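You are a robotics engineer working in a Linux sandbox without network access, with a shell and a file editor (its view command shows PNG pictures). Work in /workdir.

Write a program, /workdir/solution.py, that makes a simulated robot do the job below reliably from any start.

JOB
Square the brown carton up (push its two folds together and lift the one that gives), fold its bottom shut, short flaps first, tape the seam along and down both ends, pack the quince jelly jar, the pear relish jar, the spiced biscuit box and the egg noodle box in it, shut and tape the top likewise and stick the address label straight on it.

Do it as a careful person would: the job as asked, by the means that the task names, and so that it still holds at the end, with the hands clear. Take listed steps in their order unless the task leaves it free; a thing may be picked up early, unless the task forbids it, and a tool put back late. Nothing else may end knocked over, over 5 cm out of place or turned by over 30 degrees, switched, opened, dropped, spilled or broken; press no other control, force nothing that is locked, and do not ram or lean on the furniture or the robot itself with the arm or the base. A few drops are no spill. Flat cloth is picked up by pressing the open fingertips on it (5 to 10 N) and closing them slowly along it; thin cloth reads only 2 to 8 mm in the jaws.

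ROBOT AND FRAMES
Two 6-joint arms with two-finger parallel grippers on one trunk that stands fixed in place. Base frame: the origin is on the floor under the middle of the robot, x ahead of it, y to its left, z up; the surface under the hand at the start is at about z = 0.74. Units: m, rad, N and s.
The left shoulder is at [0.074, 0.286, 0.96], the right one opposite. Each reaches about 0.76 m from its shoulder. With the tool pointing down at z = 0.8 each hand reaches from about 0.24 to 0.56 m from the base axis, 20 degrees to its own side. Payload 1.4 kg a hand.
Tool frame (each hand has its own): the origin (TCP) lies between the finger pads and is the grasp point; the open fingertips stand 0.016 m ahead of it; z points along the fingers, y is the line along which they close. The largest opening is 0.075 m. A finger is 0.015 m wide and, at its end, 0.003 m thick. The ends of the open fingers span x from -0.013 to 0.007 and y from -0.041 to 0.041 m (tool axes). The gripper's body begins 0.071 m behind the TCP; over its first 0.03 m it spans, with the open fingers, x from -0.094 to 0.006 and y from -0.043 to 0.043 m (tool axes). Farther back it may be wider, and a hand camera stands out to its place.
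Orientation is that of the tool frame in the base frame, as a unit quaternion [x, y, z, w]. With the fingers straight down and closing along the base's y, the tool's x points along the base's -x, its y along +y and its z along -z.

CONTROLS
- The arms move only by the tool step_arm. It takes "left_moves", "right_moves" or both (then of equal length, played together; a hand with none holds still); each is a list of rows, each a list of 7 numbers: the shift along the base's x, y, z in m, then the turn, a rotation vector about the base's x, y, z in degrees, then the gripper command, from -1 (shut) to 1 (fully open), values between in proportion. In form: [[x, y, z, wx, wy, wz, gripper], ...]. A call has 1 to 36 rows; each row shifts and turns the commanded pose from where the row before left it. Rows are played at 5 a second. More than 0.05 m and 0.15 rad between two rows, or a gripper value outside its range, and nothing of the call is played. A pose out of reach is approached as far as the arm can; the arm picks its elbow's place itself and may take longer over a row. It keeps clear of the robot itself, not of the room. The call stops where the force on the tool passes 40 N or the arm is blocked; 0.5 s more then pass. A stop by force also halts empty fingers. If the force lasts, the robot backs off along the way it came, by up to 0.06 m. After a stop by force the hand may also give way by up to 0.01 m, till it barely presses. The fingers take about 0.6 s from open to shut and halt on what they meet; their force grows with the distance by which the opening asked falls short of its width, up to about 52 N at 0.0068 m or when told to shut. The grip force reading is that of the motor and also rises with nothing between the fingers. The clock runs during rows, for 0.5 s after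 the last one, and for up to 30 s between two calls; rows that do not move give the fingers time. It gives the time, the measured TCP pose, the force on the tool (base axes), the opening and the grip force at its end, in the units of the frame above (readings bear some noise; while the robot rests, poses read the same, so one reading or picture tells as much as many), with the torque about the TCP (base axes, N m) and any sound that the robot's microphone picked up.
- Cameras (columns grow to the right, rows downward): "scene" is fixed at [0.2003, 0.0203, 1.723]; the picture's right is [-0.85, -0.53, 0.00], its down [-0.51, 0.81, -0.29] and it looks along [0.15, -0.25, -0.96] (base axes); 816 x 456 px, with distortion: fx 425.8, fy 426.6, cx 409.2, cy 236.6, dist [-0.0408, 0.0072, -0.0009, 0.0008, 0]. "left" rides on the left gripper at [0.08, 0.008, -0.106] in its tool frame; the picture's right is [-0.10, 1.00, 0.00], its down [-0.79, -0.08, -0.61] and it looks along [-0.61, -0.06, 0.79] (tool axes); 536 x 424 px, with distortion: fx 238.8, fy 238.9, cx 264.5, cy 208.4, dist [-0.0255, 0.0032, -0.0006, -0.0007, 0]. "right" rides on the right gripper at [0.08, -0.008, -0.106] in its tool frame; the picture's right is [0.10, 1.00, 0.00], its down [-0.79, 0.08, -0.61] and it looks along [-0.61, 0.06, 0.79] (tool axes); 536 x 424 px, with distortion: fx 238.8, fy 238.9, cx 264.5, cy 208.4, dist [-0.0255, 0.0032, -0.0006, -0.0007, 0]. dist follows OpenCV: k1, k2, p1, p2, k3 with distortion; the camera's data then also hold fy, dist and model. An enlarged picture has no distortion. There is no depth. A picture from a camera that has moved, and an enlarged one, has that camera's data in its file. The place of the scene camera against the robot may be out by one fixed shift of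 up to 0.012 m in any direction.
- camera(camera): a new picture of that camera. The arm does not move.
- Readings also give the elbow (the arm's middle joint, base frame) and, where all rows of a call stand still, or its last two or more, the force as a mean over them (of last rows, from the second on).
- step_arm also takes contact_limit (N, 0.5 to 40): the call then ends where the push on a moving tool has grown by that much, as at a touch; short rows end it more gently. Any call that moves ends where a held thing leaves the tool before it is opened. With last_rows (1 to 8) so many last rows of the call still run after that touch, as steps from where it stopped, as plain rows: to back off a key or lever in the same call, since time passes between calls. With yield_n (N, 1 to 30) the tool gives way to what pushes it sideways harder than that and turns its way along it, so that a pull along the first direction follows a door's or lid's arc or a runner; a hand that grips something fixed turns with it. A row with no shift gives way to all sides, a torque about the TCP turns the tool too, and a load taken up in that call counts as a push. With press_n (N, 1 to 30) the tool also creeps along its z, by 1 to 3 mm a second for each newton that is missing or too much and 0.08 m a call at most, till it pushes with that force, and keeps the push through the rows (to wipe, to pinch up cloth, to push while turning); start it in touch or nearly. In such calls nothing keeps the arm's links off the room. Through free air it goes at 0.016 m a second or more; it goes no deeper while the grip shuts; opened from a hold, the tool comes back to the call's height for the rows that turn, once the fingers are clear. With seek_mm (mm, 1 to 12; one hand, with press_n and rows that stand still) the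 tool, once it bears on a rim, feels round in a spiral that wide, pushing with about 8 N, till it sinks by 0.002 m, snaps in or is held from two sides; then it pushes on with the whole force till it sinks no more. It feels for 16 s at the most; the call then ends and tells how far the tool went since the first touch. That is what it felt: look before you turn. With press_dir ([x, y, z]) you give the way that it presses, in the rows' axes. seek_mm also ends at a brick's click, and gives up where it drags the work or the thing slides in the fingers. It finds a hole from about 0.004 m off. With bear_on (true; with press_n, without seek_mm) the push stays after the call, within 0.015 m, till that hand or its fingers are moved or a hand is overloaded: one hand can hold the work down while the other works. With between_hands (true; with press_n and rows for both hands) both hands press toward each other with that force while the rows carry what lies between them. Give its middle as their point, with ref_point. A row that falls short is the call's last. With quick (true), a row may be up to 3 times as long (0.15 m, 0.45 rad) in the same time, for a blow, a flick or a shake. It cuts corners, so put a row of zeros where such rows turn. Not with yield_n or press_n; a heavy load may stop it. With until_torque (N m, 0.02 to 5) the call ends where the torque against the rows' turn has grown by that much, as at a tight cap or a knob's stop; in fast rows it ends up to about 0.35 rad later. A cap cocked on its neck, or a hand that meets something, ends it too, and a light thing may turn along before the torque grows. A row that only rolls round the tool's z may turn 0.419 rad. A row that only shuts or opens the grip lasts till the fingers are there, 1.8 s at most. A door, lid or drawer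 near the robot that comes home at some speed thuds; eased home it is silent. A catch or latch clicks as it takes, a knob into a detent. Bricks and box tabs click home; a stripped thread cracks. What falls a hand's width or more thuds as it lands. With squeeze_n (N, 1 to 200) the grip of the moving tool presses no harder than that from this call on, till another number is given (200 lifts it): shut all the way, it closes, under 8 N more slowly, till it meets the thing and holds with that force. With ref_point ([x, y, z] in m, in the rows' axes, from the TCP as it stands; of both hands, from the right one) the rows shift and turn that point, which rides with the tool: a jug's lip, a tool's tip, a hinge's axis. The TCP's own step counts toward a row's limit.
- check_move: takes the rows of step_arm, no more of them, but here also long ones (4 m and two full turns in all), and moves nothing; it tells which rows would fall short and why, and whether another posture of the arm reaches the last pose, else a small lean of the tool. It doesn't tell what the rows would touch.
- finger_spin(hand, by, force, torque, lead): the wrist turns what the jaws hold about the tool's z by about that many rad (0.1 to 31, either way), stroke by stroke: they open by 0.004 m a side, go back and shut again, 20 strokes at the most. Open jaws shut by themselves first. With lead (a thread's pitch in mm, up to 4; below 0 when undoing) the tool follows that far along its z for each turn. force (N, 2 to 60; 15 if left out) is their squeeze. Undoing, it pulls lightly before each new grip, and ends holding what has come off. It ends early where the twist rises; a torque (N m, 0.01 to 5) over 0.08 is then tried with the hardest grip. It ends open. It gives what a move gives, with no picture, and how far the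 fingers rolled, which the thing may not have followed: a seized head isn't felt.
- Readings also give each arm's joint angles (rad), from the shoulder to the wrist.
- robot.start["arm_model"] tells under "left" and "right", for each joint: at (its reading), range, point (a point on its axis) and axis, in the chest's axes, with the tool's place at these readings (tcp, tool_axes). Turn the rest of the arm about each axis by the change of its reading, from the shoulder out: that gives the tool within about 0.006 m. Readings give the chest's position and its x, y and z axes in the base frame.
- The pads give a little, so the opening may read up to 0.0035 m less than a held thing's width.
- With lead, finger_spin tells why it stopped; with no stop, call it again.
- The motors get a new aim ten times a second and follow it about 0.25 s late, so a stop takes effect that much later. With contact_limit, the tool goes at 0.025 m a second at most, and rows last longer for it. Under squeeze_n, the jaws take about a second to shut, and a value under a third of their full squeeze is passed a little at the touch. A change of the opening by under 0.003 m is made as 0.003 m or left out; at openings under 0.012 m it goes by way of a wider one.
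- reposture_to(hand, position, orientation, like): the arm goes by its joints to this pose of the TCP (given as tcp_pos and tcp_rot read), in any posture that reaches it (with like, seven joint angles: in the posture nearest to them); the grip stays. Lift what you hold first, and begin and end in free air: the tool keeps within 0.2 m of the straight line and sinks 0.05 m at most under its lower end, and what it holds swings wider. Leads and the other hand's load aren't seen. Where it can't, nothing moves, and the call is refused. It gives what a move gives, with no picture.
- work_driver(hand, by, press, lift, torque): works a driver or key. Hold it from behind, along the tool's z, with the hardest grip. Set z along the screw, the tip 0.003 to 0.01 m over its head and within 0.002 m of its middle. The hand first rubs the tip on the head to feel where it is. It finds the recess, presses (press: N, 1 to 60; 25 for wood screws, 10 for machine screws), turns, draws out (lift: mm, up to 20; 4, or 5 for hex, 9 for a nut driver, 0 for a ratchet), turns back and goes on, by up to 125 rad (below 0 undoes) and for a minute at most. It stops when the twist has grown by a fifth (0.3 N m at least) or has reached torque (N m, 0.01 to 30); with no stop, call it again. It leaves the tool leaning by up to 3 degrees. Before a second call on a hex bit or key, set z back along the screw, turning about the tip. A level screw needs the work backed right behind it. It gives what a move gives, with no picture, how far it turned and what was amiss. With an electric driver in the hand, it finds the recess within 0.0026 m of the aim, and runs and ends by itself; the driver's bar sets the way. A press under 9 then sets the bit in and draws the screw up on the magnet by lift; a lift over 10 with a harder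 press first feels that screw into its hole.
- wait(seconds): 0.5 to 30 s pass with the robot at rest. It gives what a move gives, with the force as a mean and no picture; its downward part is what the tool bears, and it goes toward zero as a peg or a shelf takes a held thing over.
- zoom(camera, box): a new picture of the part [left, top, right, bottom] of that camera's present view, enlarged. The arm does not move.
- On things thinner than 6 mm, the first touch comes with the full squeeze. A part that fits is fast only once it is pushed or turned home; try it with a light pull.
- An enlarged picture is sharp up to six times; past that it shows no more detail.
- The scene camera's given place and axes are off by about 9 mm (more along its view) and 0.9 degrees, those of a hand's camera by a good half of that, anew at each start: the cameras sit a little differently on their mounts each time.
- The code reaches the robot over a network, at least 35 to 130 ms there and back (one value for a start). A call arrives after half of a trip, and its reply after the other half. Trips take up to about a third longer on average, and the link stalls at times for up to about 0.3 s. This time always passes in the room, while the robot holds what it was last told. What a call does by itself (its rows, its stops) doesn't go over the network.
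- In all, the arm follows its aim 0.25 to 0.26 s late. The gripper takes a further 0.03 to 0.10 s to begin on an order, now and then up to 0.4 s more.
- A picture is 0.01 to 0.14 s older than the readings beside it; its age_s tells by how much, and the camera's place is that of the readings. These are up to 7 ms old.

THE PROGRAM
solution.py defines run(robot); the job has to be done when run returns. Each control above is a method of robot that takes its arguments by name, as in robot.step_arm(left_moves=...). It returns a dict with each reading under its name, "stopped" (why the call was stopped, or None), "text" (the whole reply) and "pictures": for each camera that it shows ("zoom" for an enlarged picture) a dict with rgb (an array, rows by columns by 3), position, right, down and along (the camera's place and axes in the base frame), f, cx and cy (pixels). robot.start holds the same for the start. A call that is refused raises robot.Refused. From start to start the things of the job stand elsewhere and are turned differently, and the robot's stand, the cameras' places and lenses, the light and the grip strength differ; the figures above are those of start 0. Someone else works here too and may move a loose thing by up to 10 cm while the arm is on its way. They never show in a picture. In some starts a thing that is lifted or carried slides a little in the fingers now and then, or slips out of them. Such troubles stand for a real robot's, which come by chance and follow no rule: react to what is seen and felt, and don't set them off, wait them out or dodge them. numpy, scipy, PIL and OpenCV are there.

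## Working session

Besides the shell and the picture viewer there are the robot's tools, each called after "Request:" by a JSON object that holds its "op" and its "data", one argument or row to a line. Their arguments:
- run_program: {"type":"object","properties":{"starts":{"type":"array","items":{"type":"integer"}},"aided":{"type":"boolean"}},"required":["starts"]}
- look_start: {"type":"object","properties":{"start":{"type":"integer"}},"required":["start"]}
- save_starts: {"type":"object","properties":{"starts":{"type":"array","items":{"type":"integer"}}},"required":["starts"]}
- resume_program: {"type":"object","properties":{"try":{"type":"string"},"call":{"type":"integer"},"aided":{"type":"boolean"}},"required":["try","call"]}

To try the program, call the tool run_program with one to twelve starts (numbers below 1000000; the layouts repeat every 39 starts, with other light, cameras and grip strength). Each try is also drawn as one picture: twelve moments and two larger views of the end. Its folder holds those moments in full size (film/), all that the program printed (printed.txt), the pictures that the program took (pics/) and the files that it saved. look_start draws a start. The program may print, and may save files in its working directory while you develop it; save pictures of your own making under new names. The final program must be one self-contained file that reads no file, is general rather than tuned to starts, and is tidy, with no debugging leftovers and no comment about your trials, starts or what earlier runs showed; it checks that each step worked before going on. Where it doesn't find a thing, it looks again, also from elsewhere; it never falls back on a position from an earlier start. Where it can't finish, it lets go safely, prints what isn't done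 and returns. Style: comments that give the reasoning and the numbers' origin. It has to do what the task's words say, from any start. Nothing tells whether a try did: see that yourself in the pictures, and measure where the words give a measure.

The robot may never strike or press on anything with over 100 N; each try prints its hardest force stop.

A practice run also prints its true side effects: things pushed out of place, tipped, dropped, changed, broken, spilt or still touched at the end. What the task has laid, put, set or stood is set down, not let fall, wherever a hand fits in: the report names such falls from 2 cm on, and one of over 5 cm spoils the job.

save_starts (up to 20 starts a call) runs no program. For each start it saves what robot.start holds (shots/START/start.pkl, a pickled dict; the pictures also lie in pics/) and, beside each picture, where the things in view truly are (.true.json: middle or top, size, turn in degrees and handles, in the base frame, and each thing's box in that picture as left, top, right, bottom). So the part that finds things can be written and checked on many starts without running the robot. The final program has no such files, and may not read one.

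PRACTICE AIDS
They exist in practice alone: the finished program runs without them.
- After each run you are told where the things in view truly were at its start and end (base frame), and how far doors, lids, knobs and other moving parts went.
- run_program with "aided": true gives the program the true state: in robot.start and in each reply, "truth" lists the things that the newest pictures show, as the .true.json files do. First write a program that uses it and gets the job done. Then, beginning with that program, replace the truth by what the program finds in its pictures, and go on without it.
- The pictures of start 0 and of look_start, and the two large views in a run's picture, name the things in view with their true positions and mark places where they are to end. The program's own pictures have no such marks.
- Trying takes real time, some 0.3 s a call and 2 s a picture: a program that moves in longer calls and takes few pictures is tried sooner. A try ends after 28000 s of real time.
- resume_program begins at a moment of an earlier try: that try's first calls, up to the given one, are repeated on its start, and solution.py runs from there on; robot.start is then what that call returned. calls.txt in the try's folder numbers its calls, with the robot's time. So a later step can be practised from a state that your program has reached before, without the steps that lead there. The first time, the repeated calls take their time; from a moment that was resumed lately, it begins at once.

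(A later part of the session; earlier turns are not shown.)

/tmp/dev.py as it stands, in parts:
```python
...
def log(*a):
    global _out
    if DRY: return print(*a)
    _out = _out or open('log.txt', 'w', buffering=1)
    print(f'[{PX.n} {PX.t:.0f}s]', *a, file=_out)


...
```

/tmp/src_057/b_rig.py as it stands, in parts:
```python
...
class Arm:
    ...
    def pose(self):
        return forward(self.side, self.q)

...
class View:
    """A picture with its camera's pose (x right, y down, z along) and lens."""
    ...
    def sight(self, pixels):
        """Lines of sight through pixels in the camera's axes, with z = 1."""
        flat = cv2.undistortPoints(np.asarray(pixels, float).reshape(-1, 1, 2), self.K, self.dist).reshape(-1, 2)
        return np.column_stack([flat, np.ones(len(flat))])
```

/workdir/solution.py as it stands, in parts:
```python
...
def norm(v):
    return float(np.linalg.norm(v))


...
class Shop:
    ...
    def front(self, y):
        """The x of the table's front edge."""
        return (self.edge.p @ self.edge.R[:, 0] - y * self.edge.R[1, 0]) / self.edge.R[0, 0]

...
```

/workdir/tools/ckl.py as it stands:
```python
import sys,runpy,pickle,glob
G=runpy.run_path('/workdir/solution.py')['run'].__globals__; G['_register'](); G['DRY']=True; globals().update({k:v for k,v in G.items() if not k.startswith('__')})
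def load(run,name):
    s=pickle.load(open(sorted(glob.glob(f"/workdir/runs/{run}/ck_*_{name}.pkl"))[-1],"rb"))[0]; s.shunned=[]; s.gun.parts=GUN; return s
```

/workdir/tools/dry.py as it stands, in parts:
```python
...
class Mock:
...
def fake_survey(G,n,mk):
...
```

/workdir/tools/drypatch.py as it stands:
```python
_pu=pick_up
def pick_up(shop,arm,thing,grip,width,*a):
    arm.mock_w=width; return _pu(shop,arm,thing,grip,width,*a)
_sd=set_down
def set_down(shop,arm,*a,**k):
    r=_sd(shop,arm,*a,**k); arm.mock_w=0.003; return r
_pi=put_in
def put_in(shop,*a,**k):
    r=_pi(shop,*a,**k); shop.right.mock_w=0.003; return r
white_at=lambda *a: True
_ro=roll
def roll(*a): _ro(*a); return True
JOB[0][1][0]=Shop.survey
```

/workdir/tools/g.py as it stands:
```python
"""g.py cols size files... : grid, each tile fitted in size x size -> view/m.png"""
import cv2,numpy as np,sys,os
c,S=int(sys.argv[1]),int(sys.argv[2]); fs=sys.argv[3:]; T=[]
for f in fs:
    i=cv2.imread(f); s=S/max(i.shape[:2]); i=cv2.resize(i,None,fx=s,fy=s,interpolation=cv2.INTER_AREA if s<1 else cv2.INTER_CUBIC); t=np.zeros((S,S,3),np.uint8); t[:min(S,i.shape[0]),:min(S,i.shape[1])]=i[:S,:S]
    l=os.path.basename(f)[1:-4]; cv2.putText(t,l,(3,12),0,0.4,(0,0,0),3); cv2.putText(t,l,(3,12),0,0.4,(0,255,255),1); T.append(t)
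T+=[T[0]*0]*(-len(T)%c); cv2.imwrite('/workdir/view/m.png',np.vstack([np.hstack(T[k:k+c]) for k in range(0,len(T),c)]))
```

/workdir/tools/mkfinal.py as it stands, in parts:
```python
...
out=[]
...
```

View /workdir/view/m.png

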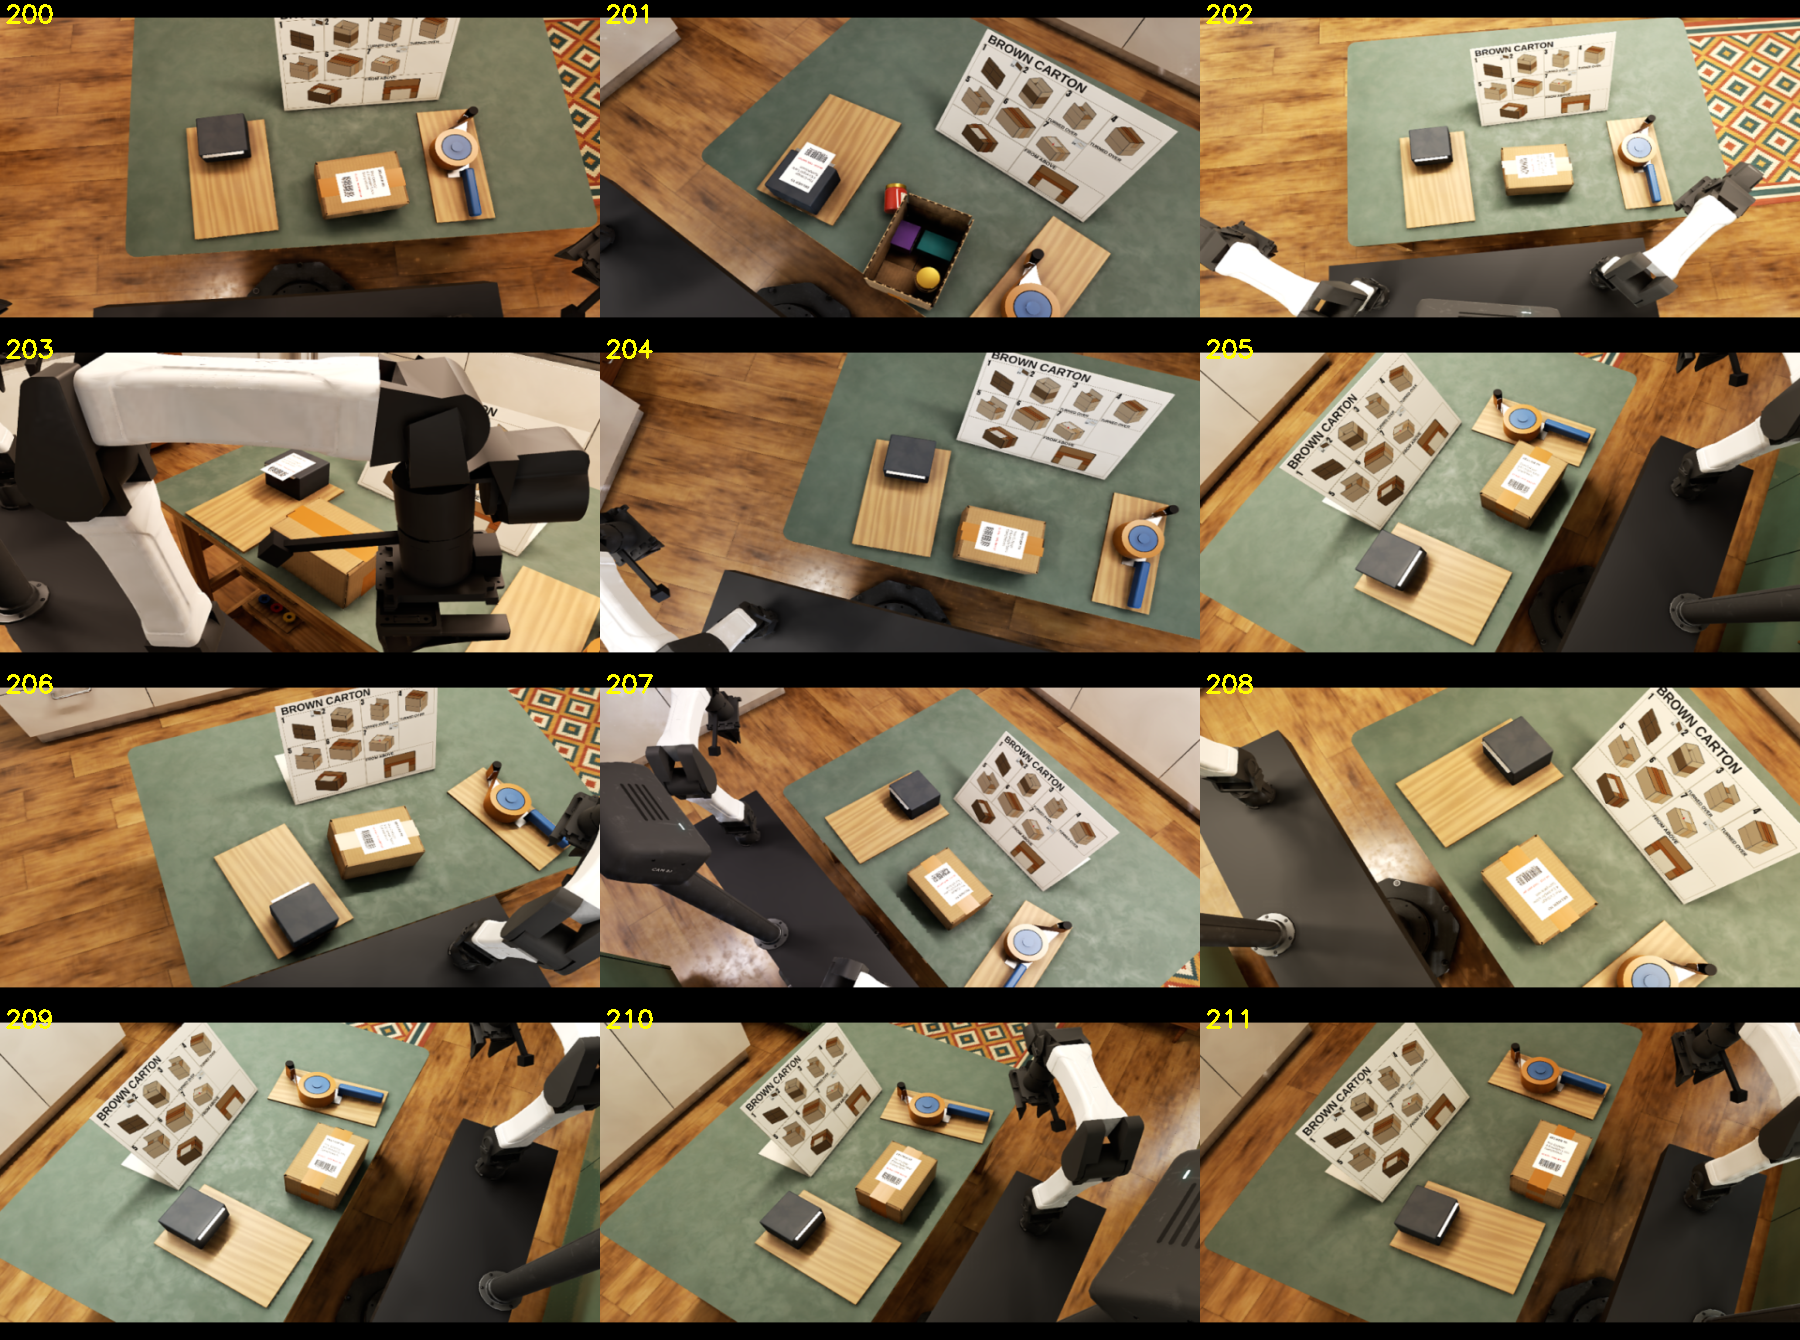

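```bash
cd /workdir; ls runs/057_start203/pics | grep png | tail -42 | tr '\n' ' '; echo; awk '$1>=835' runs/057_start203/calls.txt | awk '{printf "%s:%s:%s ",$1,$2,substr($4,1,4)}'; echo; ls -d runs/05[2-6]_start{8,47,86}; sed -n 1,125p src/i_flaps.py
```

```text
902_right.png 904_zoom.png 905_left.png 906_right.png 926_zoom.png 927_right.png 929_zoom.png 930_left.png 931_right.png 935_zoom.png 936_right.png 938_zoom.png 939_right.png 944_zoom.png 945_right.png 947_zoom.png 948_left.png 949_right.png 953_zoom.png 955_zoom.png 956_right.png 960_zoom.png 961_right.png 963_zoom.png 964_left.png 965_right.png 969_zoom.png 971_zoom.png 972_right.png 976_zoom.png 977_right.png 979_zoom.png 980_left.png 981_right.png 985_zoom.png 987_zoom.png 988_right.png 992_zoom.png 993_right.png 996_zoom.png 997_left.png 998_right.png 
835:1359.3:step 836:1360.8:step 837:1367.0:step 838:1368.2:step 839:1369.8:step 840:1369.9:zoom 841:1370.0:came 842:1370.0:came 843:1371.0:zoom 844:1371.1:came 845:1371.2:came 846:1376.6:step 847:1376.6:zoom 848:1376.7:came 849:1376.8:came 850:1377.8:step 851:1378.8:step 852:1379.7:step 853:1380.7:step 854:1381.9:step 855:1382.8:step 856:1383.8:step 857:1384.8:step 858:1386.9:step 859:1388.2:step 860:1389.1:step 861:1391.1:step 862:1393.8:step 863:1395.4:step 864:1397.0:step 865:1397.8:repo 866:1403.6:step 867:1404.3:repo 868:1407.9:step 869:1408.0:zoom 870:1408.0:came 871:1413.8:step 872:1413.8:zoom 873:1413.9:came 874:1414.0:came 875:1419.8:step 876:1421.0:step 877:1422.1:step 878:1422.2:zoom 879:1422.2:came 880:1425.6:step 881:1425.6:zoom 882:1425.7:came 883:1429.0:step 884:1430.4:step 885:1433.0:step 886:1433.0:zoom 887:1433.1:came 888:1438.8:step 889:1438.9:zoom 890:1439.0:came 891:1439.0:came 892:1444.8:step 893:1446.0:step 894:1447.2:step 895:1447.2:zoom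 896:1450.2:step 897:1450.3:zoom 898:1450.4:came 899:1452.1:step 900:1453.5:step 901:1456.5:step 902:1456.5:zoom 903:1456.6:came 904:1462.3:step 905:1462.4:zoom 906:1462.4:came 907:1462.5:came 908:1468.3:step 909:1469.5:step 910:1470.6:step 911:1470.7:zoom 912:1473.7:step 913:1473.8:zoom 914:1473.8:came 915:1475.5:step 916:1476.9:step 917:1479.7:step 918:1479.8:zoom 919:1479.8:came 920:1485.6:step 921:1485.6:zoom 922:1485.7:came 923:1485.8:came 924:1491.6:step 925:1492.8:step 926:1493.9:step 927:1494.0:zoom 928:1497.0:step 929:1497.1:zoom 930:1497.2:came 931:1498.9:step 932:1500.3:step 933:1503.2:step 934:1503.3:zoom 935:1503.4:came 936:1509.1:step 937:1509.2:zoom 938:1509.2:came 939:1509.3:came 940:1515.1:step 941:1516.2:step 942:1517.4:step 943:1517.5:zoom 944:1520.5:step 945:1520.5:zoom 946:1520.6:came 947:1522.3:step 948:1523.7:step 949:1526.5:step 


# ---------------------------------------------------------------- handling the carton by its flaps

TIPPED = 43
SPRUNG = 40  # where a long flap rests that was folded flat and let go
BACK = Pose(-0.045 * Z)  # a hand's way in to a pinch and out of it


def work_place(shop):
    """The frame on the table where the carton stands: between the boards, in both hands' reach."""
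    board, x = shop.board.pose, max(0.42, shop.front(-0.18) + 0.095)
    y = board.p[1] + (x - board.p[0]) * board.R[1, 1] / board.R[0, 1]
    return level(x, np.clip(-0.18, y - 0.33, y - 0.26), -90, TABLE)


def pinches(alongs, slants, depth=0.014):
    """Poses of a hand in a flap's frame: so far along the free edge, the fingers slanting by so much toward +x."""
    return [Pose((along, 0, FLAP - depth), axes(vec(sin(slant), 0, -cos(slant)), y=sign * Y))
            for along in alongs for slant in slants for sign in (1, -1)]


def tipped(carton, angle):
    """A lying carton with its near end raised by an angle, about the far edge that it rests on."""
    edge = carton.pose @ vec(0, 0, -DEEP - (0.002 if carton.floored else FLAP))
    return carton.but(pose=carton.pose.turned(rot(carton.pose.R[:, 0], -angle), vec(*edge[:2], TABLE)))


def take_flap(shop, arm, side, grips, later, tip=0, mate=True):
    """Pinch a flap with the best of the grips; later(carton) lists the states that the hand will follow.

    With tip, the hand comes from so much above, and its lower finger tips the carton up to suit."""
    rig = shop.rig

    def closing(grip, share):
        start, end = (tipped(shop.carton, angle).flap(side) for angle in (share * tip, tip))
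        edge = vec(grip.p[0], 0, FLAP)
        return Pose(start @ edge + end.R @ (grip.p - edge + (1 - share) * 0.0004 * tip * Y), end.R @ grip.R)

    for _ in range(4):
        now, width = shop.carton.without(side), 0.036 + 0.0005 * tip
        states = [(state.flap(side), state.without(side)) for state in later(tipped(shop.carton, tip))]
        grip = shop.choose(arm, [(grip, [(closing(grip, 0), width, *now), (closing(grip, 0) @ BACK, width, *now)]
                                  + [(frame @ grip, 0, *shapes) for frame, shapes in states]) for grip in grips], mate=mate)
        shop.go(arm, closing(grip, 0) @ BACK, grip=width)
        if shop.carton_moved(**{side: 5}):
            continue
        rig.move(arm, closing(grip, 0), step=0.012)
        rig.settle(arm)
        rig.move(arm, *(closing(grip, share) for share in steps(0, 1, 2 / (8 + tip))), grip=0.008)
        rig.move(arm, arm.target, grip=0, rows=4, squeeze_n=25)
        shop.note("pinch")
        if 0.001 < arm.width < 0.006:
            shop.carton, arm.pinch = tipped(shop.carton, tip), (side, grip)
            return grip
        let_go(shop, arm)
        shop.see_carton(arm, shift=0.02, **{side: 10})
    raise Trouble(f"the {arm.name} hand does not get hold of the carton's {side} flap")


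def let_go(shop, arm, opening=0.025):
    arm.pinch = None
    shop.rig.move(arm, arm.target, grip=opening, rows=3)
    shop.rig.move(arm, arm.target @ BACK, step=0.012)


def swing(shop, arm, angle, press=3):
    """Turn the pinched flap about its crease, pressing down so that the light carton stays put."""
    side, grip = arm.pinch
    angles = steps(shop.carton.folds[side], angle, 7)
    shop.rig.move(arm, *(shop.carton.flap(side, each) @ grip for each in angles), force=-press * Z)
    shop.carton = shop.carton.but(**{side: angle})


def leaning(carton, angle):
    """A standing carton leaning toward the robot by an angle, about the near edge that it rests on."""
    edge = carton.flap("near").p
    return carton.but(pose=carton.pose.turned(rot(carton.pose.R[:, 0], angle), vec(*edge[:2], TABLE)))


def stand_up(shop, place):
    """Lift the lying carton by its upper flap, and stand it on a place with that flap up."""
    rig, right = shop.rig, shop.right

    def carried(carton, count=3):
        """The wrist cannot point straight down so far out. So it lands the carton leaning, and bends the flap to right it."""
        end = carton.but(pose=place).resting()
        states = [(carton.but(pose=carton.pose.toward(leaning(end, 16).pose, share)), share) for share in steps(0, 1, 1 / count)]
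        return ([state.but(pose=state.pose + (TABLE - state.lowest + 0.025 * sin(180 * share) ** 0.5) * Z) for state, share in states]
                + [leaning(end, angle).but(far=12 - 0.75 * angle) for angle in steps(16, 0, 40 / count)])

    if not shop.carton.lying:
        return
    shop.maybe = [shop.carton.but(pose=place).resting(), shop.carton]
    middle = -WIDE * sin(shop.carton.skew)  # over its centre of mass, or it would swing in the jaws
    grip = take_flap(shop, right, "far", pinches([middle], range(-40, 41, 10)), carried, TIPPED)
    rig.move(right, *(state.flap("far") @ grip for state in carried(shop.carton, 16)))
    rig.move(right, right.target, force=-1.5 * Z, rows=2)
    shop.carton = shop.maybe[0]
    shop.note("stood")
    rig.move(right, right.target + 0.01 * shop.carton.pose.R[:, 1], grip=0.055, rows=8)
    let_go(shop, right, 0.055)
    if shop.see_carton(shop.left, guesses=shop.maybe, shift=0.012, skew=4, far=5).lying:
        raise Trouble("the carton does not stand")


def take_short(shop, side, skews=()):
    """The right hand pinches a short flap toward its near end, so that it can then bend it and skew the carton."""
    sign = 1 if side == "right" else -1
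    grips = pinches([0.04 * sign, 0.03 * sign, 0.02 * sign], range(0, -41 * sign, -10 * sign), 0.012)
    placed_at = shop.carton.but(pose=work_place(shop)).resting() if skews else shop.carton
    return take_flap(shop, shop.right, side, grips, lambda carton: [placed_at.but(skew=skew) for skew in skews]
                     + [placed_at.but(skew=0, **{side: angle}) for angle in (28, 56)])


def at_work(shop):
    off = work_place(shop).inv() @ shop.carton.pose
    return norm(off.p[:2]) < 0.012 and abs(heading(off.R[:, 0])) < 4


def draw_to_work(shop, skews=(0,)):
    """Draw the standing carton onto the work place by its right flap, which the hand then still holds."""
    right = shop.right
    take_short(shop, "right", skews)
    for _ in range(3):ls: cannot access 'runs/05[2-6]_start8': No such file or directory
ls: cannot access 'runs/05[2-6]_start47': No such file or directory
ls: cannot access 'runs/05[2-6]_start86': No such file or directory
```

```bash
cd /workdir; P=runs/057_start203/pics; python3 tools/g.py 3 536 $P/931_right.png $P/936_right.png $P/939_right.png $P/938_zoom.png $P/945_right.png $P/906_right.png; cat $P/939_right.json | head -c 600; ls -d runs/0*_start{8,47,86}
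```

```text
{"position": [0.3091, -0.4788, 1.0067], "right": [0.5155, 0.855, -0.0563], "down": [0.2925, -0.1138, 0.9495], "along": [0.8054, -0.5059, -0.3088], "f": 238.8, "cx": 264.5, "cy": 208.4, "fy": 238.9, "dist": [-0.0255, 0.0032, -0.0006, -0.0007, 0], "model": "radial", "age_s": 0.098}runs/040_start86ls: cannot access 'runs/0*_start8': No such file or directory
ls: cannot access 'runs/0*_start47': No such file or directory
```

View /workdir/view/m.png

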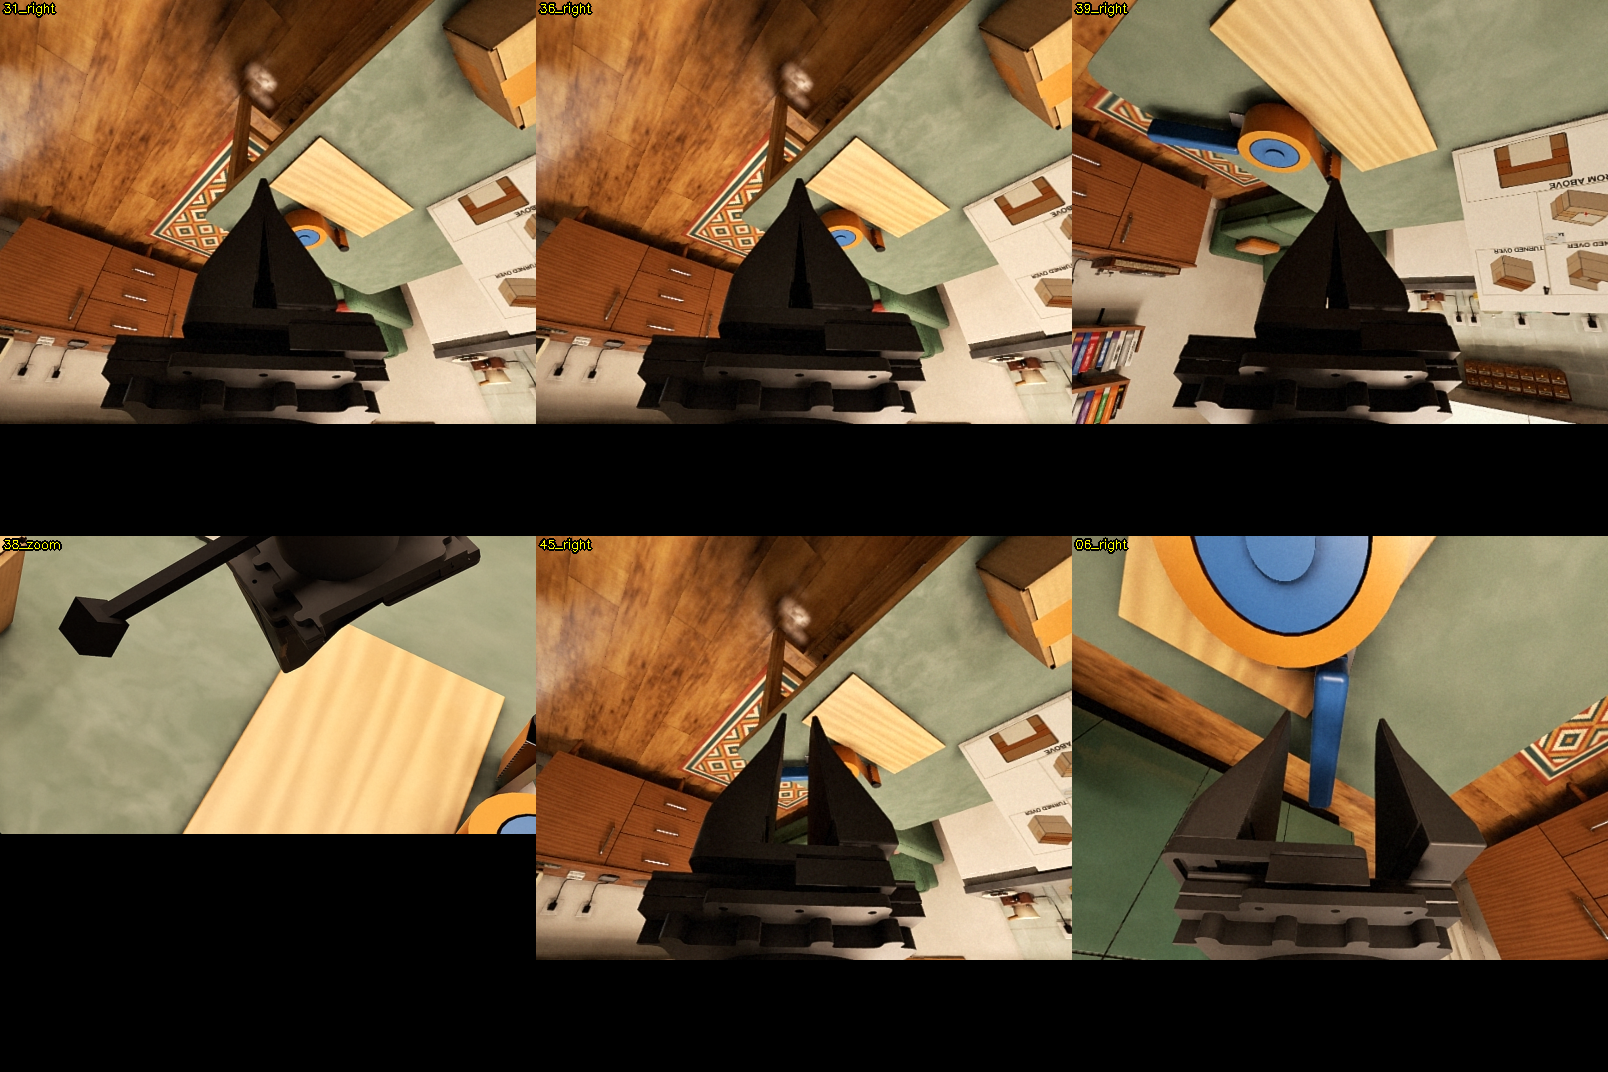

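```bash
cd /workdir; export OMP_NUM_THREADS=1; ./mk.sh exp/s1.py; cat > /tmp/t203.py <<'EOF'
exec(open('/workdir/tools/ckl.py').read())
import json
from PIL import Image
def V(f):
    d=json.load(open(f+'.json')); d['rgb']=np.array(Image.open(f+'.png').convert('RGB')); return View(d)
def lv(v,px,z):
    r=v.sight([px])[0]@v.pose.R.T; return (v.pose.p+r*(z-v.pose.p[2])/r[2]).round(3)
P='/workdir/runs/057_start203/pics/'
v=V(P+'939_right')
print('hub',lv(v,(203,153),0.795),'handle end',lv(v,(77,133),0.775),'board',[lv(v,p,0.748) for p in ((139,28),(291,171),(365,149))],'table edge',[lv(v,p,0.74) for p in ((18,80),(200,190))])
v=V(P+'906_right'); print('hub before',lv(v,(212,10),0.803),'handle end',lv(v,(250,268),0.79), v.pose.p)
EOF
python3 /tmp/t203.py; cat src/d_space.py
```

```text
built
hub [ 0.558 -0.767  0.795] handle end [ 0.432 -0.948  0.775] board [array([ 0.387, -0.703,  0.748]), array([ 0.765, -0.698,  0.748]), array([ 0.741, -0.531,  0.748])] table edge [array([ 0.343, -0.945,  0.74 ]), array([ 0.777, -1.009,  0.74 ])]
hub before [ 0.474 -0.617  0.803] handle end [ 0.323 -0.748  0.79 ] [ 0.4783 -0.6273  0.9393]


# ---------------------------------------------------------------- keeping clear
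# The arms are covered with balls (rows of x, y, z, radius) and the room with boxes.

class Box:
    """A block, as an obstacle and as a part of what the cameras look for; paint is its colour."""

    def __init__(self, pose, size, paint=None):
        self.pose, self.half, self.paint = pose, np.asarray(size, float) / 2, paint

    def beyond(self, points):
        return np.abs(points) - self.half

    def gaps(self, balls):
        beyond = self.beyond((balls[:, :3] - self.pose.p) @ self.pose.R)
        return np.linalg.norm(np.maximum(beyond, 0), axis=1) + np.minimum(beyond.max(1), 0) - balls[:, 3]

    def corners(self):
        return self.pose @ (self.half * [[x, y, z] for x in (-1, 1) for y in (-1, 1) for z in (-1, 1)])

    def balls(self):
        """Balls that about fill it."""
        radius = max(0.012, self.half.min())
        spans = np.maximum(self.half - radius, 0)
        grid = np.stack(np.meshgrid(*(np.linspace(-s, s, 1 + math.ceil(s / radius) * 2) for s in spans)), -1).reshape(-1, 3)
        grid = grid[self.beyond(grid)[:, 0] < 1e-4 - min(radius, self.half[0])]
        return np.column_stack([self.pose @ grid, np.full(len(grid), radius)])

    def edges(self, eye, spacing):
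        """Points on the edges, as shares of the half sizes, and the edges' directions."""
        points, along = [], []
        for k in range(3):
            count = int(2 * self.half[k] / spacing)
            for a, b in ((1, 1), (1, -1), (-1, 1), (-1, -1)):
                points += [np.roll([(2 * i + 1) / count - 1, a, b], k) for i in range(count)]
                along += [self.pose.R[:, k]] * count
        return np.array(points), np.array(along)

    def spans(self, eye, rays):
        """Where rays enter and leave each pair of faces, and the normals where they enter."""
        sign = np.copysign(1, rays)
        normals = -sign[:, :, None] * np.eye(3)
        return (-sign * self.half - eye) / (rays + 1e-12), (sign * self.half - eye) / (rays + 1e-12), normals

    def cast(self, eye, rays):
        """How far unit rays go till they meet it (9 m if they do not), and its normal there."""
        enter, leave, normals = self.spans(self.pose.inv() @ eye, rays @ self.pose.R)
        depth = enter.max(1)
        return (np.where((depth < leave.min(1)) & (depth > 0), depth, 9),
                normals[np.arange(len(rays)), enter.argmax(1)] @ self.pose.R.T)


class Can(Box):
    """A cylinder about its z axis."""

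    def __init__(self, pose, radius, height, paint=None):
        super().__init__(pose, (2 * radius, 2 * radius, height), paint)

    def beyond(self, points):
        return np.column_stack([np.hypot(points[:, 0], points[:, 1]), np.abs(points[:, 2])]) - self.half[1:]

    def edges(self, eye, spacing):
        eye = self.pose.inv() @ eye
        graze = math.acos(min(1, self.half[0] / math.hypot(eye[0], eye[1])))
        count = int(2 * self.half[2] / spacing)
        rims = [(a, z, 0) for z in (-1, 1) for a in np.arange(0, 2 * math.pi, spacing / self.half[0])]
        sides = [(math.atan2(eye[1], eye[0]) + a, (2 * i + 1) / count - 1, 1)
                 for a in (-graze, graze) for i in range(count)]
        angle, z, upright = np.array(rims + sides).T
        along = np.column_stack([-np.sin(angle) * (1 - upright), np.cos(angle) * (1 - upright), upright])
        return np.column_stack([np.cos(angle), np.sin(angle), z]), along @ self.pose.R.T

    def spans(self, eye, rays):
        enter, leave, normals = super().spans(eye, rays)
        flat = (rays[:, :2] ** 2).sum(1) + 1e-12
        middle = -rays[:, :2] @ eye[:2] / flat
        square = middle ** 2 - (eye[:2] @ eye[:2] - self.half[0] ** 2) / flat
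        half = np.copysign(np.sqrt(np.abs(square)), square)
        enter[:, :2], leave[:, :2] = (middle - half)[:, None], (middle + half)[:, None]
        normals[:, 0] = (eye + enter[:, :1] * rays) * (1, 1, 0) / self.half[0]
        return enter, leave, normals


TABLE_TOP = Box(Pose((0.7, 0, TABLE - 0.05)), (1.05, 3, 0.1))
CHEST = Box(Pose((0, 0, 0.85)), (0.33, 0.8, 0.14))  # with the margin that check_move shows round it


def string_of(start, end, radius, count):
    return np.column_stack([np.linspace(start, end, count), np.full(count, radius)])


def placed(pose, balls):
    return np.column_stack([pose @ balls[:, :3], balls[:, 3]])


# A finger is a flat triangle, straight along x = 0.006: its z, how far it spans toward -x, and
# half its thickness. The inner face is at y = 0.
FINGER = np.vstack([string_of((0.006 - half, half, z), (half - span, half, z), half, 2 + int(span / 0.018))
                    for z, span, half in ((0.0145, 0.008, 0.0015), (0.007, 0.014, 0.002), (0, 0.02, 0.0025),
                                          (-0.01, 0.029, 0.004), (-0.02, 0.038, 0.005), (-0.03, 0.049, 0.007),
                                          (-0.042, 0.062, 0.009), (-0.063, 0.096, 0.0125))])
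PALM = np.vstack([string_of((-0.082, y, -0.085), (-0.008, y, -0.085), 0.016, 5) for y in (-0.03, 0, 0.03)]
                 + [string_of((-0.044, 0, -0.11), (-0.044, 0, -0.14), 0.032, 2), [[-0.083, 0, -0.103, 0.017]],
                    string_of((0, 0, -0.125), (0.06, 0, -0.125), 0.011, 4), [[0.085, 0, -0.12, 0.021]]])


def hand_balls(width):
    finger = FINGER + (0, width / 2, 0, 0)
    return np.vstack([finger, finger * (1, -1, 1, 1), PALM])


def arm_balls(arm, q, width=None):
    """Balls round the hand, what it holds, the wrist and the forearm; and round the upper arm."""
    points, spins, tool = chain(arm.side, q)
    hand = placed(tool, np.vstack([hand_balls(arm.grip if width is None else width), arm.held]))
    wrist = string_of(points[4] - 0.03 * spins[4], points[4] + 0.03 * spins[4], 0.036, 3)
    return (np.vstack([hand, wrist, string_of(points[3], points[2], 0.05, 6)]),
            string_of(points[1], points[2], 0.05, 6))


def ball_gap(these, those):
    return (np.linalg.norm(these[:, None, :3] - those[:, :3], axis=2) - these[:, 3:] - those[:, 3]).min()


def clearance(arm, q, boxes, others=None, width=None, touched=()):
    """The least gap between the arm and the boxes, the robot's body, its own upper arm and the balls others.

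    The fingertips may meet the boxes touched; from there on the gap has to open like a cone."""
    balls, upper = arm_balls(arm, q, width)
    gaps = [box.gaps(balls).min() for box in boxes] + [ball_gap(balls[:-6], upper) + 0.02]
    if CHEST.gaps(balls).min() < 0.05:
        # The robot halts an arm before its body, and goes by the motors' readings in that: it is a hard limit.
        gap = CHEST.gaps(arm_balls(arm, q - arm.offset, width)[0]).min()
        gaps.append(0.012 + min(gap, 5 * gap))
    if others is not None:
        near = others[np.linalg.norm(others[:, :3] - balls[0, :3], axis=1) < 0.6]
        gaps += [ball_gap(balls, near) - 0.01] if len(near) else []
    behind = np.ones(len(balls))
    behind[:2 * len(FINGER)] = np.tile(TIP[2] - FINGER[:, 2], 2)
    gaps += [(box.gaps(balls) * np.maximum(1, 0.07 / behind))[behind > 0.02].min() for box in touched]
    return min(gaps)


def find_way(arm, start, end, boxes, others, margin=0.03):
    """Joint-space corners of a free way from start to end (RRT-Connect, then shortened).

    It keeps the margin off everything, less only as it nears an end that is itself closer."""
    reach = vec(0.45, 0.4, 0.35, 0.22, 0.18, 0.1 + 0.15 * bool(len(arm.held)))  # m of travel per rad
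    ends = [(q, clearance(arm, q, boxes, others) - 0.003) for q in (start, end)]

    def free(q):
        wanted = min([margin] + [gap + 5 * margin * norm((q - at) * reach) for at, gap in ends])
        return clearance(arm, q, boxes, others) >= wanted

    def open_between(a, b):
        count = 1 + int(norm((b - a) * reach) / 0.015)
        return all(free(a + (b - a) * k / count) for k in sorted(range(1, count + 1), key=lambda k: -(k & -k)))

    if open_between(start, end):
        return [start, end]
    chance = np.random.default_rng(int(1e6 * abs(start.sum())))
    trees = [[[start]], [[end]]]
    for attempt in range(500):
        mine, theirs = trees[attempt % 2], trees[1 - attempt % 2]
        aim = start + (end - start) * chance.random() + chance.normal(size=6) * chance.uniform(0.03, 0.2) / reach
        aim = np.clip(aim, RANGE[:, 0] + arm.offset, RANGE[:, 1] + arm.offset)
        branch = min(mine, key=lambda b: norm((b[-1] - aim) * reach))
        new = branch[-1] + (aim - branch[-1]) * min(1, 0.12 / norm((aim - branch[-1]) * reach))
        if not open_between(branch[-1], new):
            continue
        mine.append(branch + [new])
        meeting = min(theirs, key=lambda b: norm((b[-1] - new) * reach))
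        if open_between(new, meeting[-1]):
            way = (mine[-1] + meeting[::-1])[::-1 if attempt % 2 else 1]
            short = [0]
            while short[-1] < len(way) - 1:
                short.append(next((k for k in range(len(way) - 1, short[-1] + 1, -1)
                                   if open_between(way[short[-1]], way[k])), short[-1] + 1))
            return [way[k] for k in short]
    if margin > 0.005:
        return find_way(arm, start, end, boxes, others, margin / 2.5)
    raise Trouble(f"the {arm.name} arm finds no free way")
```

```bash
cd /workdir; export OMP_NUM_THREADS=1; cat > /tmp/carry.py <<'EOF'
exec(open('/workdir/tools/dry.py').read().split("\nif __name__")[0])
def trace(n):
    g=runpy.run_path('/workdir/solution.py'); G=g['run'].__globals__; G['DRY']=True; mk=Mock(n); S=G['Shop']
    S.survey=fake_survey(G,n,mk); G['Arm'].strain=lambda s: np.zeros(6); exec(open('/workdir/tools/drypatch.py').read(),G)
    play=G['Rig'].play; out=[]
    def spy(self,paths,*a,**k):
        for arm,p in paths.items():
            if arm.load and arm.load.weight and len(p)>4 and sys._getframe(1).f_code.co_name=='go':
                pts=np.array([G['forward'](arm.side,q)@arm.hold@arm.load.middle for q in [arm.goal]+p]); r=np.linalg.norm(pts[:,:2]-(0.06,-0.3),axis=1)
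                e=mk.shop.front(pts[:,1])
                out.append(f"{n} {sys._getframe(2).f_code.co_name:10s} {arm.load.name[-7:]} rows={len(p)} from={pts[0].round(2)} to={pts[-1].round(2)} rmax={r.max():.2f} zmax={pts[:,2].max():.2f} edge={(pts[:,0]-e).min():.2f} ymin={pts[:,1].min():.2f}"+(f" r8={pts[7:10].round(2).tolist()}" if '-v' in sys.argv and 'gun' in arm.load.name else ''))
        return play(self,paths,*a,**k)
    G['Rig'].play=spy
    with contextlib.redirect_stdout(io.StringIO()): g['run'](mk)
    return out
import multiprocessing as mp
for o in mp.get_context('fork').Pool(2).map(trace,[int(a) for a in sys.argv[1:] if a!='-v']): print('\n'.join(o))
EOF
python3 /tmp/carry.py 8 6 | cut -c1-200
```

```text
8 set_down   ape gun rows=13 from=[ 0.5  -0.59  0.8 ] to=[ 0.42 -0.61  0.8 ] rmax=0.53 zmax=0.89 edge=0.12 ymin=-0.63
8 bring_gun  ape gun rows=34 from=[ 0.42 -0.61  0.85] to=[ 0.42 -0.28  1.09] rmax=0.49 zmax=1.21 edge=0.12 ymin=-0.61
8 tape_seam  ape gun rows=22 from=[ 0.42 -0.19  1.15] to=[ 0.42 -0.47  1.04] rmax=0.47 zmax=1.15 edge=0.12 ymin=-0.47
8 bring_gun  ape gun rows=6 from=[ 0.42 -0.47  1.04] to=[ 0.42 -0.45  0.96] rmax=0.40 zmax=1.04 edge=0.12 ymin=-0.47
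8 set_down   ape gun rows=34 from=[ 0.42 -0.37  1.16] to=[ 0.42 -0.61  0.83] rmax=0.52 zmax=1.16 edge=0.12 ymin=-0.66
8 tape_end   ape gun rows=23 from=[ 0.42 -0.61  0.85] to=[ 0.42 -0.47  1.04] rmax=0.48 zmax=1.04 edge=0.12 ymin=-0.61
8 bring_gun  ape gun rows=6 from=[ 0.42 -0.47  1.04] to=[ 0.42 -0.45  0.96] rmax=0.40 zmax=1.04 edge=0.12 ymin=-0.47
8 set_down   ape gun rows=34 from=[ 0.42 -0.37  1.16] to=[ 0.42 -0.61  0.83] rmax=0.52 zmax=1.16 edge=0.12 ymin=-0.66
8 put_in     a jar rows=45 from=[0.37 0.09 0.84] to=[ 0.35 -0.24  0.96] rmax=0.58 zmax=0.98 edge=0.05 ymin=-0.24
8 put_in     a jar rows=23 from=[ 0.37 -0.01  0.84] to=[ 0.36 -0.27  0.96] rmax=0.43 zmax=1.09 edge=0.06 ymin=-0.32
8 put_in     dle box rows=25 from=[ 0.46 -0.02  0.84] to=[ 0.42 -0.22  0.96] rmax=0.51 zmax=1.12 edge=0.12 ymin=-0.22
8 set_down   uit box rows=8 from=[0.46 0.09 0.84] to=[ 0.38 -0.02  0.83] rmax=0.56 zmax=0.84 edge=0.08 ymin=-0.02
8 put_in     uit box rows=24 from=[ 0.38 -0.02  0.84] to=[ 0.43 -0.25  0.96] rmax=0.56 zmax=1.10 edge=0.08 ymin=-0.25
8 bring_gun  ape gun rows=34 from=[ 0.42 -0.61  0.85] to=[ 0.42 -0.28  1.02] rmax=0.50 zmax=1.14 edge=0.12 ymin=-0.61
8 tape_seam  ape gun rows=22 from=[ 0.42 -0.19  1.09] to=[ 0.42 -0.47  0.97] rmax=0.48 zmax=1.09 edge=0.12 ymin=-0.47
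8 bring_gun  ape gun rows=6 from=[ 0.42 -0.47  0.97] to=[ 0.42 -0.45  0.9 ] rmax=0.40 zmax=0.97 edge=0.12 ymin=-0.47
8 set_down   ape gun rows=35 from=[ 0.42 -0.37  1.1 ] to=[ 0.42 -0.61  0.83] rmax=0.52 zmax=1.10 edge=0.12 ymin=-0.66
8 tape_end   ape gun rows=23 from=[ 0.42 -0.61  0.85] to=[ 0.42 -0.47  0.97] rmax=0.48 zmax=0.97 edge=0.12 ymin=-0.61
8 bring_gun  ape gun rows=6 from=[ 0.42 -0.47  0.97] to=[ 0.42 -0.45  0.9 ] rmax=0.40 zmax=0.97 edge=0.12 ymin=-0.47
8 set_down   ape gun rows=35 from=[ 0.42 -0.37  1.1 ] to=[ 0.42 -0.61  0.83] rmax=0.52 zmax=1.10 edge=0.12 ymin=-0.66
8 set_down   ape gun rows=17 from=[ 0.42 -0.61  0.8 ] to=[ 0.5  -0.59  0.8 ] rmax=0.58 zmax=0.89 edge=0.12 ymin=-0.70
6 set_down   ape gun rows=18 from=[ 0.53 -0.49  0.8 ] to=[ 0.46 -0.52  0.8 ] rmax=0.55 zmax=0.91 edge=0.12 ymin=-0.58
6 bring_gun  ape gun rows=38 from=[ 0.46 -0.52  0.85] to=[ 0.43 -0.24  1.09] rmax=0.46 zmax=1.16 edge=0.09 ymin=-0.52
6 tape_seam  ape gun rows=24 from=[ 0.43 -0.15  1.15] to=[ 0.43 -0.44  1.04] rmax=0.48 zmax=1.23 edge=0.09 ymin=-0.44
6 bring_gun  ape gun rows=6 from=[ 0.43 -0.44  1.04] to=[ 0.43 -0.41  0.96] rmax=0.40 zmax=1.04 edge=0.09 ymin=-0.44
6 set_down   ape gun rows=41 from=[ 0.43 -0.33  1.16] to=[ 0.46 -0.52  0.83] rmax=0.45 zmax=1.21 edge=0.04 ymin=-0.59
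6 tape_end   ape gun rows=22 from=[ 0.46 -0.52  0.85] to=[ 0.43 -0.44  1.04] rmax=0.46 zmax=1.04 edge=0.10 ymin=-0.52
6 bring_gun  ape gun rows=6 from=[ 0.43 -0.44  1.04] to=[ 0.43 -0.41  0.96] rmax=0.40 zmax=1.04 edge=0.10 ymin=-0.44
6 set_down   ape gun rows=41 from=[ 0.43 -0.33  1.16] to=[ 0.46 -0.52  0.83] rmax=0.45 zmax=1.21 edge=0.04 ymin=-0.59
6 set_down   uit box rows=23 from=[0.58 0.05 0.84] to=[ 0.4  -0.06  0.82] rmax=0.70 zmax=1.02 edge=0.06 ymin=-0.06
6 put_in     uit box rows=35 from=[ 0.4  -0.06  0.83] to=[ 0.47 -0.24  0.96] rmax=0.46 zmax=1.06 edge=0.06 ymin=-0.27
6 set_down   dle box rows=22 from=[0.56 0.16 0.84] to=[ 0.4  -0.06  0.82] rmax=0.68 zmax=0.88 edge=0.06 ymin=-0.08
6 put_in     dle box rows=27 from=[ 0.4  -0.06  0.83] to=[ 0.46 -0.21  0.96] rmax=0.54 zmax=1.03 edge=0.06 ymin=-0.21
6 set_down   a jar rows=13 from=[0.66 0.07 0.84] to=[ 0.4  -0.06  0.82] rmax=0.71 zmax=0.84 edge=0.06 ymin=-0.06
6 put_in     a jar rows=23 from=[ 0.4  -0.06  0.83] to=[ 0.39 -0.23  0.96] rmax=0.44 zmax=1.12 edge=0.05 ymin=-0.23
6 set_down   a jar rows=26 from=[0.65 0.17 0.84] to=[ 0.4  -0.06  0.82] rmax=0.83 zmax=1.01 edge=0.06 ymin=-0.06
6 put_in     a jar rows=30 from=[ 0.4  -0.06  0.83] to=[ 0.4  -0.26  0.96] rmax=0.43 zmax=1.13 edge=0.06 ymin=-0.26
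6 bring_gun  ape gun rows=38 from=[ 0.46 -0.52  0.85] to=[ 0.43 -0.24  1.02] rmax=0.46 zmax=1.09 edge=0.09 ymin=-0.53
6 tape_seam  ape gun rows=24 from=[ 0.43 -0.15  1.09] to=[ 0.43 -0.44  0.97] rmax=0.49 zmax=1.16 edge=0.09 ymin=-0.44
6 bring_gun  ape gun rows=6 from=[ 0.43 -0.44  0.97] to=[ 0.43 -0.41  0.9 ] rmax=0.40 zmax=0.97 edge=0.09 ymin=-0.44
6 set_down   ape gun rows=33 from=[ 0.43 -0.33  1.1 ] to=[ 0.46 -0.52  0.83] rmax=0.45 zmax=1.15 edge=0.09 ymin=-0.52
6 tape_end   ape gun rows=22 from=[ 0.46 -0.52  0.85] to=[ 0.43 -0.44  0.97] rmax=0.46 zmax=0.97 edge=0.10 ymin=-0.52
6 bring_gun  ape gun rows=6 from=[ 0.43 -0.44  0.97] to=[ 0.43 -0.41  0.9 ] rmax=0.40 zmax=0.97 edge=0.10 ymin=-0.44
6 set_down   ape gun rows=33 from=[ 0.43 -0.33  1.1 ] to=[ 0.46 -0.52  0.83] rmax=0.45 zmax=1.15 edge=0.09 ymin=-0.52
6 set_down   ape gun rows=21 from=[ 0.46 -0.52  0.8 ] to=[ 0.53 -0.49  0.8 ] rmax=0.52 zmax=0.85 edge=0.12 ymin=-0.52
```

```bash
cd /workdir; python3 - <<'EOF'
import glob,re
for f in sorted(glob.glob('runs/0[45]*/log.txt')):
    L=open(f).read().split('\n')
    for i,l in enumerate(L):
        if 'left the tool' in l and 'STOP' in l or ('has slipped' in l and 'TROUBLE' in l):
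            prev=[x for x in L[max(0,i-12):i] if 'FIND' in x]
            if not prev: continue
            name=re.search(r'FIND (.*?) q=',prev[-1]).group(1); p=re.search(r'(\[[^\]]*\]) moved',prev[-1]).group(1)
            nxt=[re.search(r'q=(\S+) (\[[^\]]*\]) moved',x).groups() for x in L[i:i+25] if 'FIND '+name in x][:2 if 'jar' in name else 1]
            print(f.split('/')[1],re.search(r'row \d+ \(\w+',l).group(0) if 'row' in l else '',re.sub(r':\d+','',l[l.rfind('<'):])[:30],name[-8:],p,'->',nxt)
EOF
sed -n 125,200p src/i_flaps.py
```

```text
048_start0 row 6 (left <pick_up relay> cuit box [ 0.378  0.077 91.631] -> [('0.54', '[ 0.372  0.045 88.354]')]
048_start0 row 6 (right <pick_up pack_next> cuit box [ 0.374  0.045 88.572] -> [('0.88', '[ 0.372  0.042 88.559]')]
053_start16 row 7 (right <go bring_gun> tape gun [ 0.453 -0.573 35.457] -> []
055_start93 row 4 (right <go set_down> tape gun [ 0.463 -0.598  9.979] -> [('0.48', '[ 0.463 -0.61  11.035]')]
055_start93 row 6 (right <go tape_end> tape gun [ 0.372 -0.64  29.746] -> [('0.44', '[ 0.416 -0.703 37.395]')]
056_start109 row 6 (right <pick_up take_gun> tape gun [ 0.446 -0.454 53.675] -> [('0.52', '[ 0.456 -0.476 59.599]')]
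056_start116 row 6 (right <pick_up pack_next> a jar [0.314 0.077 0.   ] -> [('0.45', '[ 0.298 -0.013  0.   ]'), ('0.44', '[0.312 0.076 0.   ]')]
056_start81 row 6 (right <pick_up pack_next> cuit box [ 0.321  0.004 58.492] -> [('0.69', '[ 0.313 -0.014 56.577]')]
056_start85 row 6 (right <pick_up pack_next> odle box [ 0.32  -0.019 -0.071] -> [('0.75', '[ 0.317 -0.014  0.701]')]
056_start94 row 11 (right <go put_in> a jar [0.386 0.028 0.   ] -> [('0.62', '[ 0.387 -0.068  0.   ]'), ('0.63', '[ 0.387 -0.068  0.   ]')]
056_start98 row 5 (right <pick_up pack_next> odle box [ 0.327 -0.022  6.698] -> [('0.82', '[ 0.331 -0.007 24.301]')]
056_start98 row 5 (left <pick_up relay> a jar [0.307 0.173 0.   ] -> [('0.57', '[0.306 0.174 0.   ]'), ('0.55', '[0.307 0.176 0.   ]')]
    for _ in range(3):
        if at_work(shop):
            break
        start, end = shop.carton, shop.carton.but(pose=work_place(shop)).resting()
        shop.maybe = [start.but(pose=start.pose.toward(end.pose, share)) for share in (1, 0.5, 0)]
        lag = start.flap("right").inv() @ right.target
        shop.rig.move(right, *(start.but(pose=start.pose.toward(end.pose, share)).flap("right") @ lag
                               for share in steps(0, 1, 0.15)), step=0.012)
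        shop.see_carton(guesses=[end], skew=0.01 if end.floored else 3, right=3)


def square_up(shop):
    """Skew the standing carton the other way, till it springs back to square and no farther."""
    rig, left, right = shop.rig, shop.left, shop.right
    skews = (20, 0, -25, -46)
    draw_to_work(shop, (*skews, -58))
    shop.maybe = [shop.carton.but(skew=skew) for skew in (0, 20, 40, -20)]

    def shear(skew):
        states = [shop.carton.but(skew=each) for each in steps(shop.carton.skew, skew, 6)]
        rig.play({arm: [arm.solve(state.flap(arm.pinch[0]) @ arm.pinch[1]) for state in states] for arm in rig.arms})
        rig.settle(left, right, within=0.003)
        shop.carton = states[-1]

    # The creases yield beyond some 40 degrees, take their set within seconds, and end at 45.
    for seconds in (8, 12, 16, 20):
        if abs(shop.carton.skew) < 3:
            break
        take_flap(shop, left, "near", pinches((0.06, 0.04, 0.02), range(-70, -39, 5), 0.012),
                  lambda carton: [carton.but(skew=skew) for skew in skews], mate=False)
        back = shop.carton.skew < 0
        shear(45 if back else -45)
        rig.move(right, right.target.turned(rot(Z, 0 if back else 12), right.target.p), rows=3)
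        shop.note("over")
        rig.robot.wait(seconds=1 if back else seconds)
        shear(0)
        left.pinch = None
        rig.move(left, left.target, grip=0.04, rows=4)
        rig.move(left, left.target + 0.04 * Z, step=0.015)
        shop.park(left)
        shop.see_carton(left, skew=5)
    if abs(shop.carton.skew) > 6:
        raise Trouble("the carton does not stay square")


def start_folds(shop):
    """Bend the short flaps in between the long ones. Pushed from upright, they would catch on their edges."""
    right = shop.right
    if not right.pinch and not at_work(shop):
        draw_to_work(shop)
    for side in ("right", "left"):
        shop.maybe = [shop.carton, shop.carton.but(**{side: 25})]
        if shop.carton.folds[side] < 12:
            if not right.pinch:
                take_short(shop, side)
            swing(shop, right, 56, 4)
            shop.note("prefold")
            swing(shop, right, 26, 2)
        if right.pinch:
            let_go(shop, right)
        if shop.see_carton(skew=2, **{side: 10}).folds[side] < 10:
            raise Trouble(f"the {side} flap does not stay bent")


def side_pinches(side):
    """The left hand's pinches at the left end of a long flap, from where it can fold it."""
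    sign = 1 if side == "far" else -1
    return pinches([-0.082 * sign, -0.075 * sign], [slant * sign for slant in (40, 50, 60, 70, 80)], 0.018)


def on_flap(carton, side, angle, R, at, along, out=0.055, gap=0.0):
    """The pose with axes R whose point at lies on a flap's outer face, so far along and out from its crease."""
    return at_point(carton.flap(side, angle) @ vec(along, SHEET / 2 + gap, out), R, at)


def over_far_half(carton):
```

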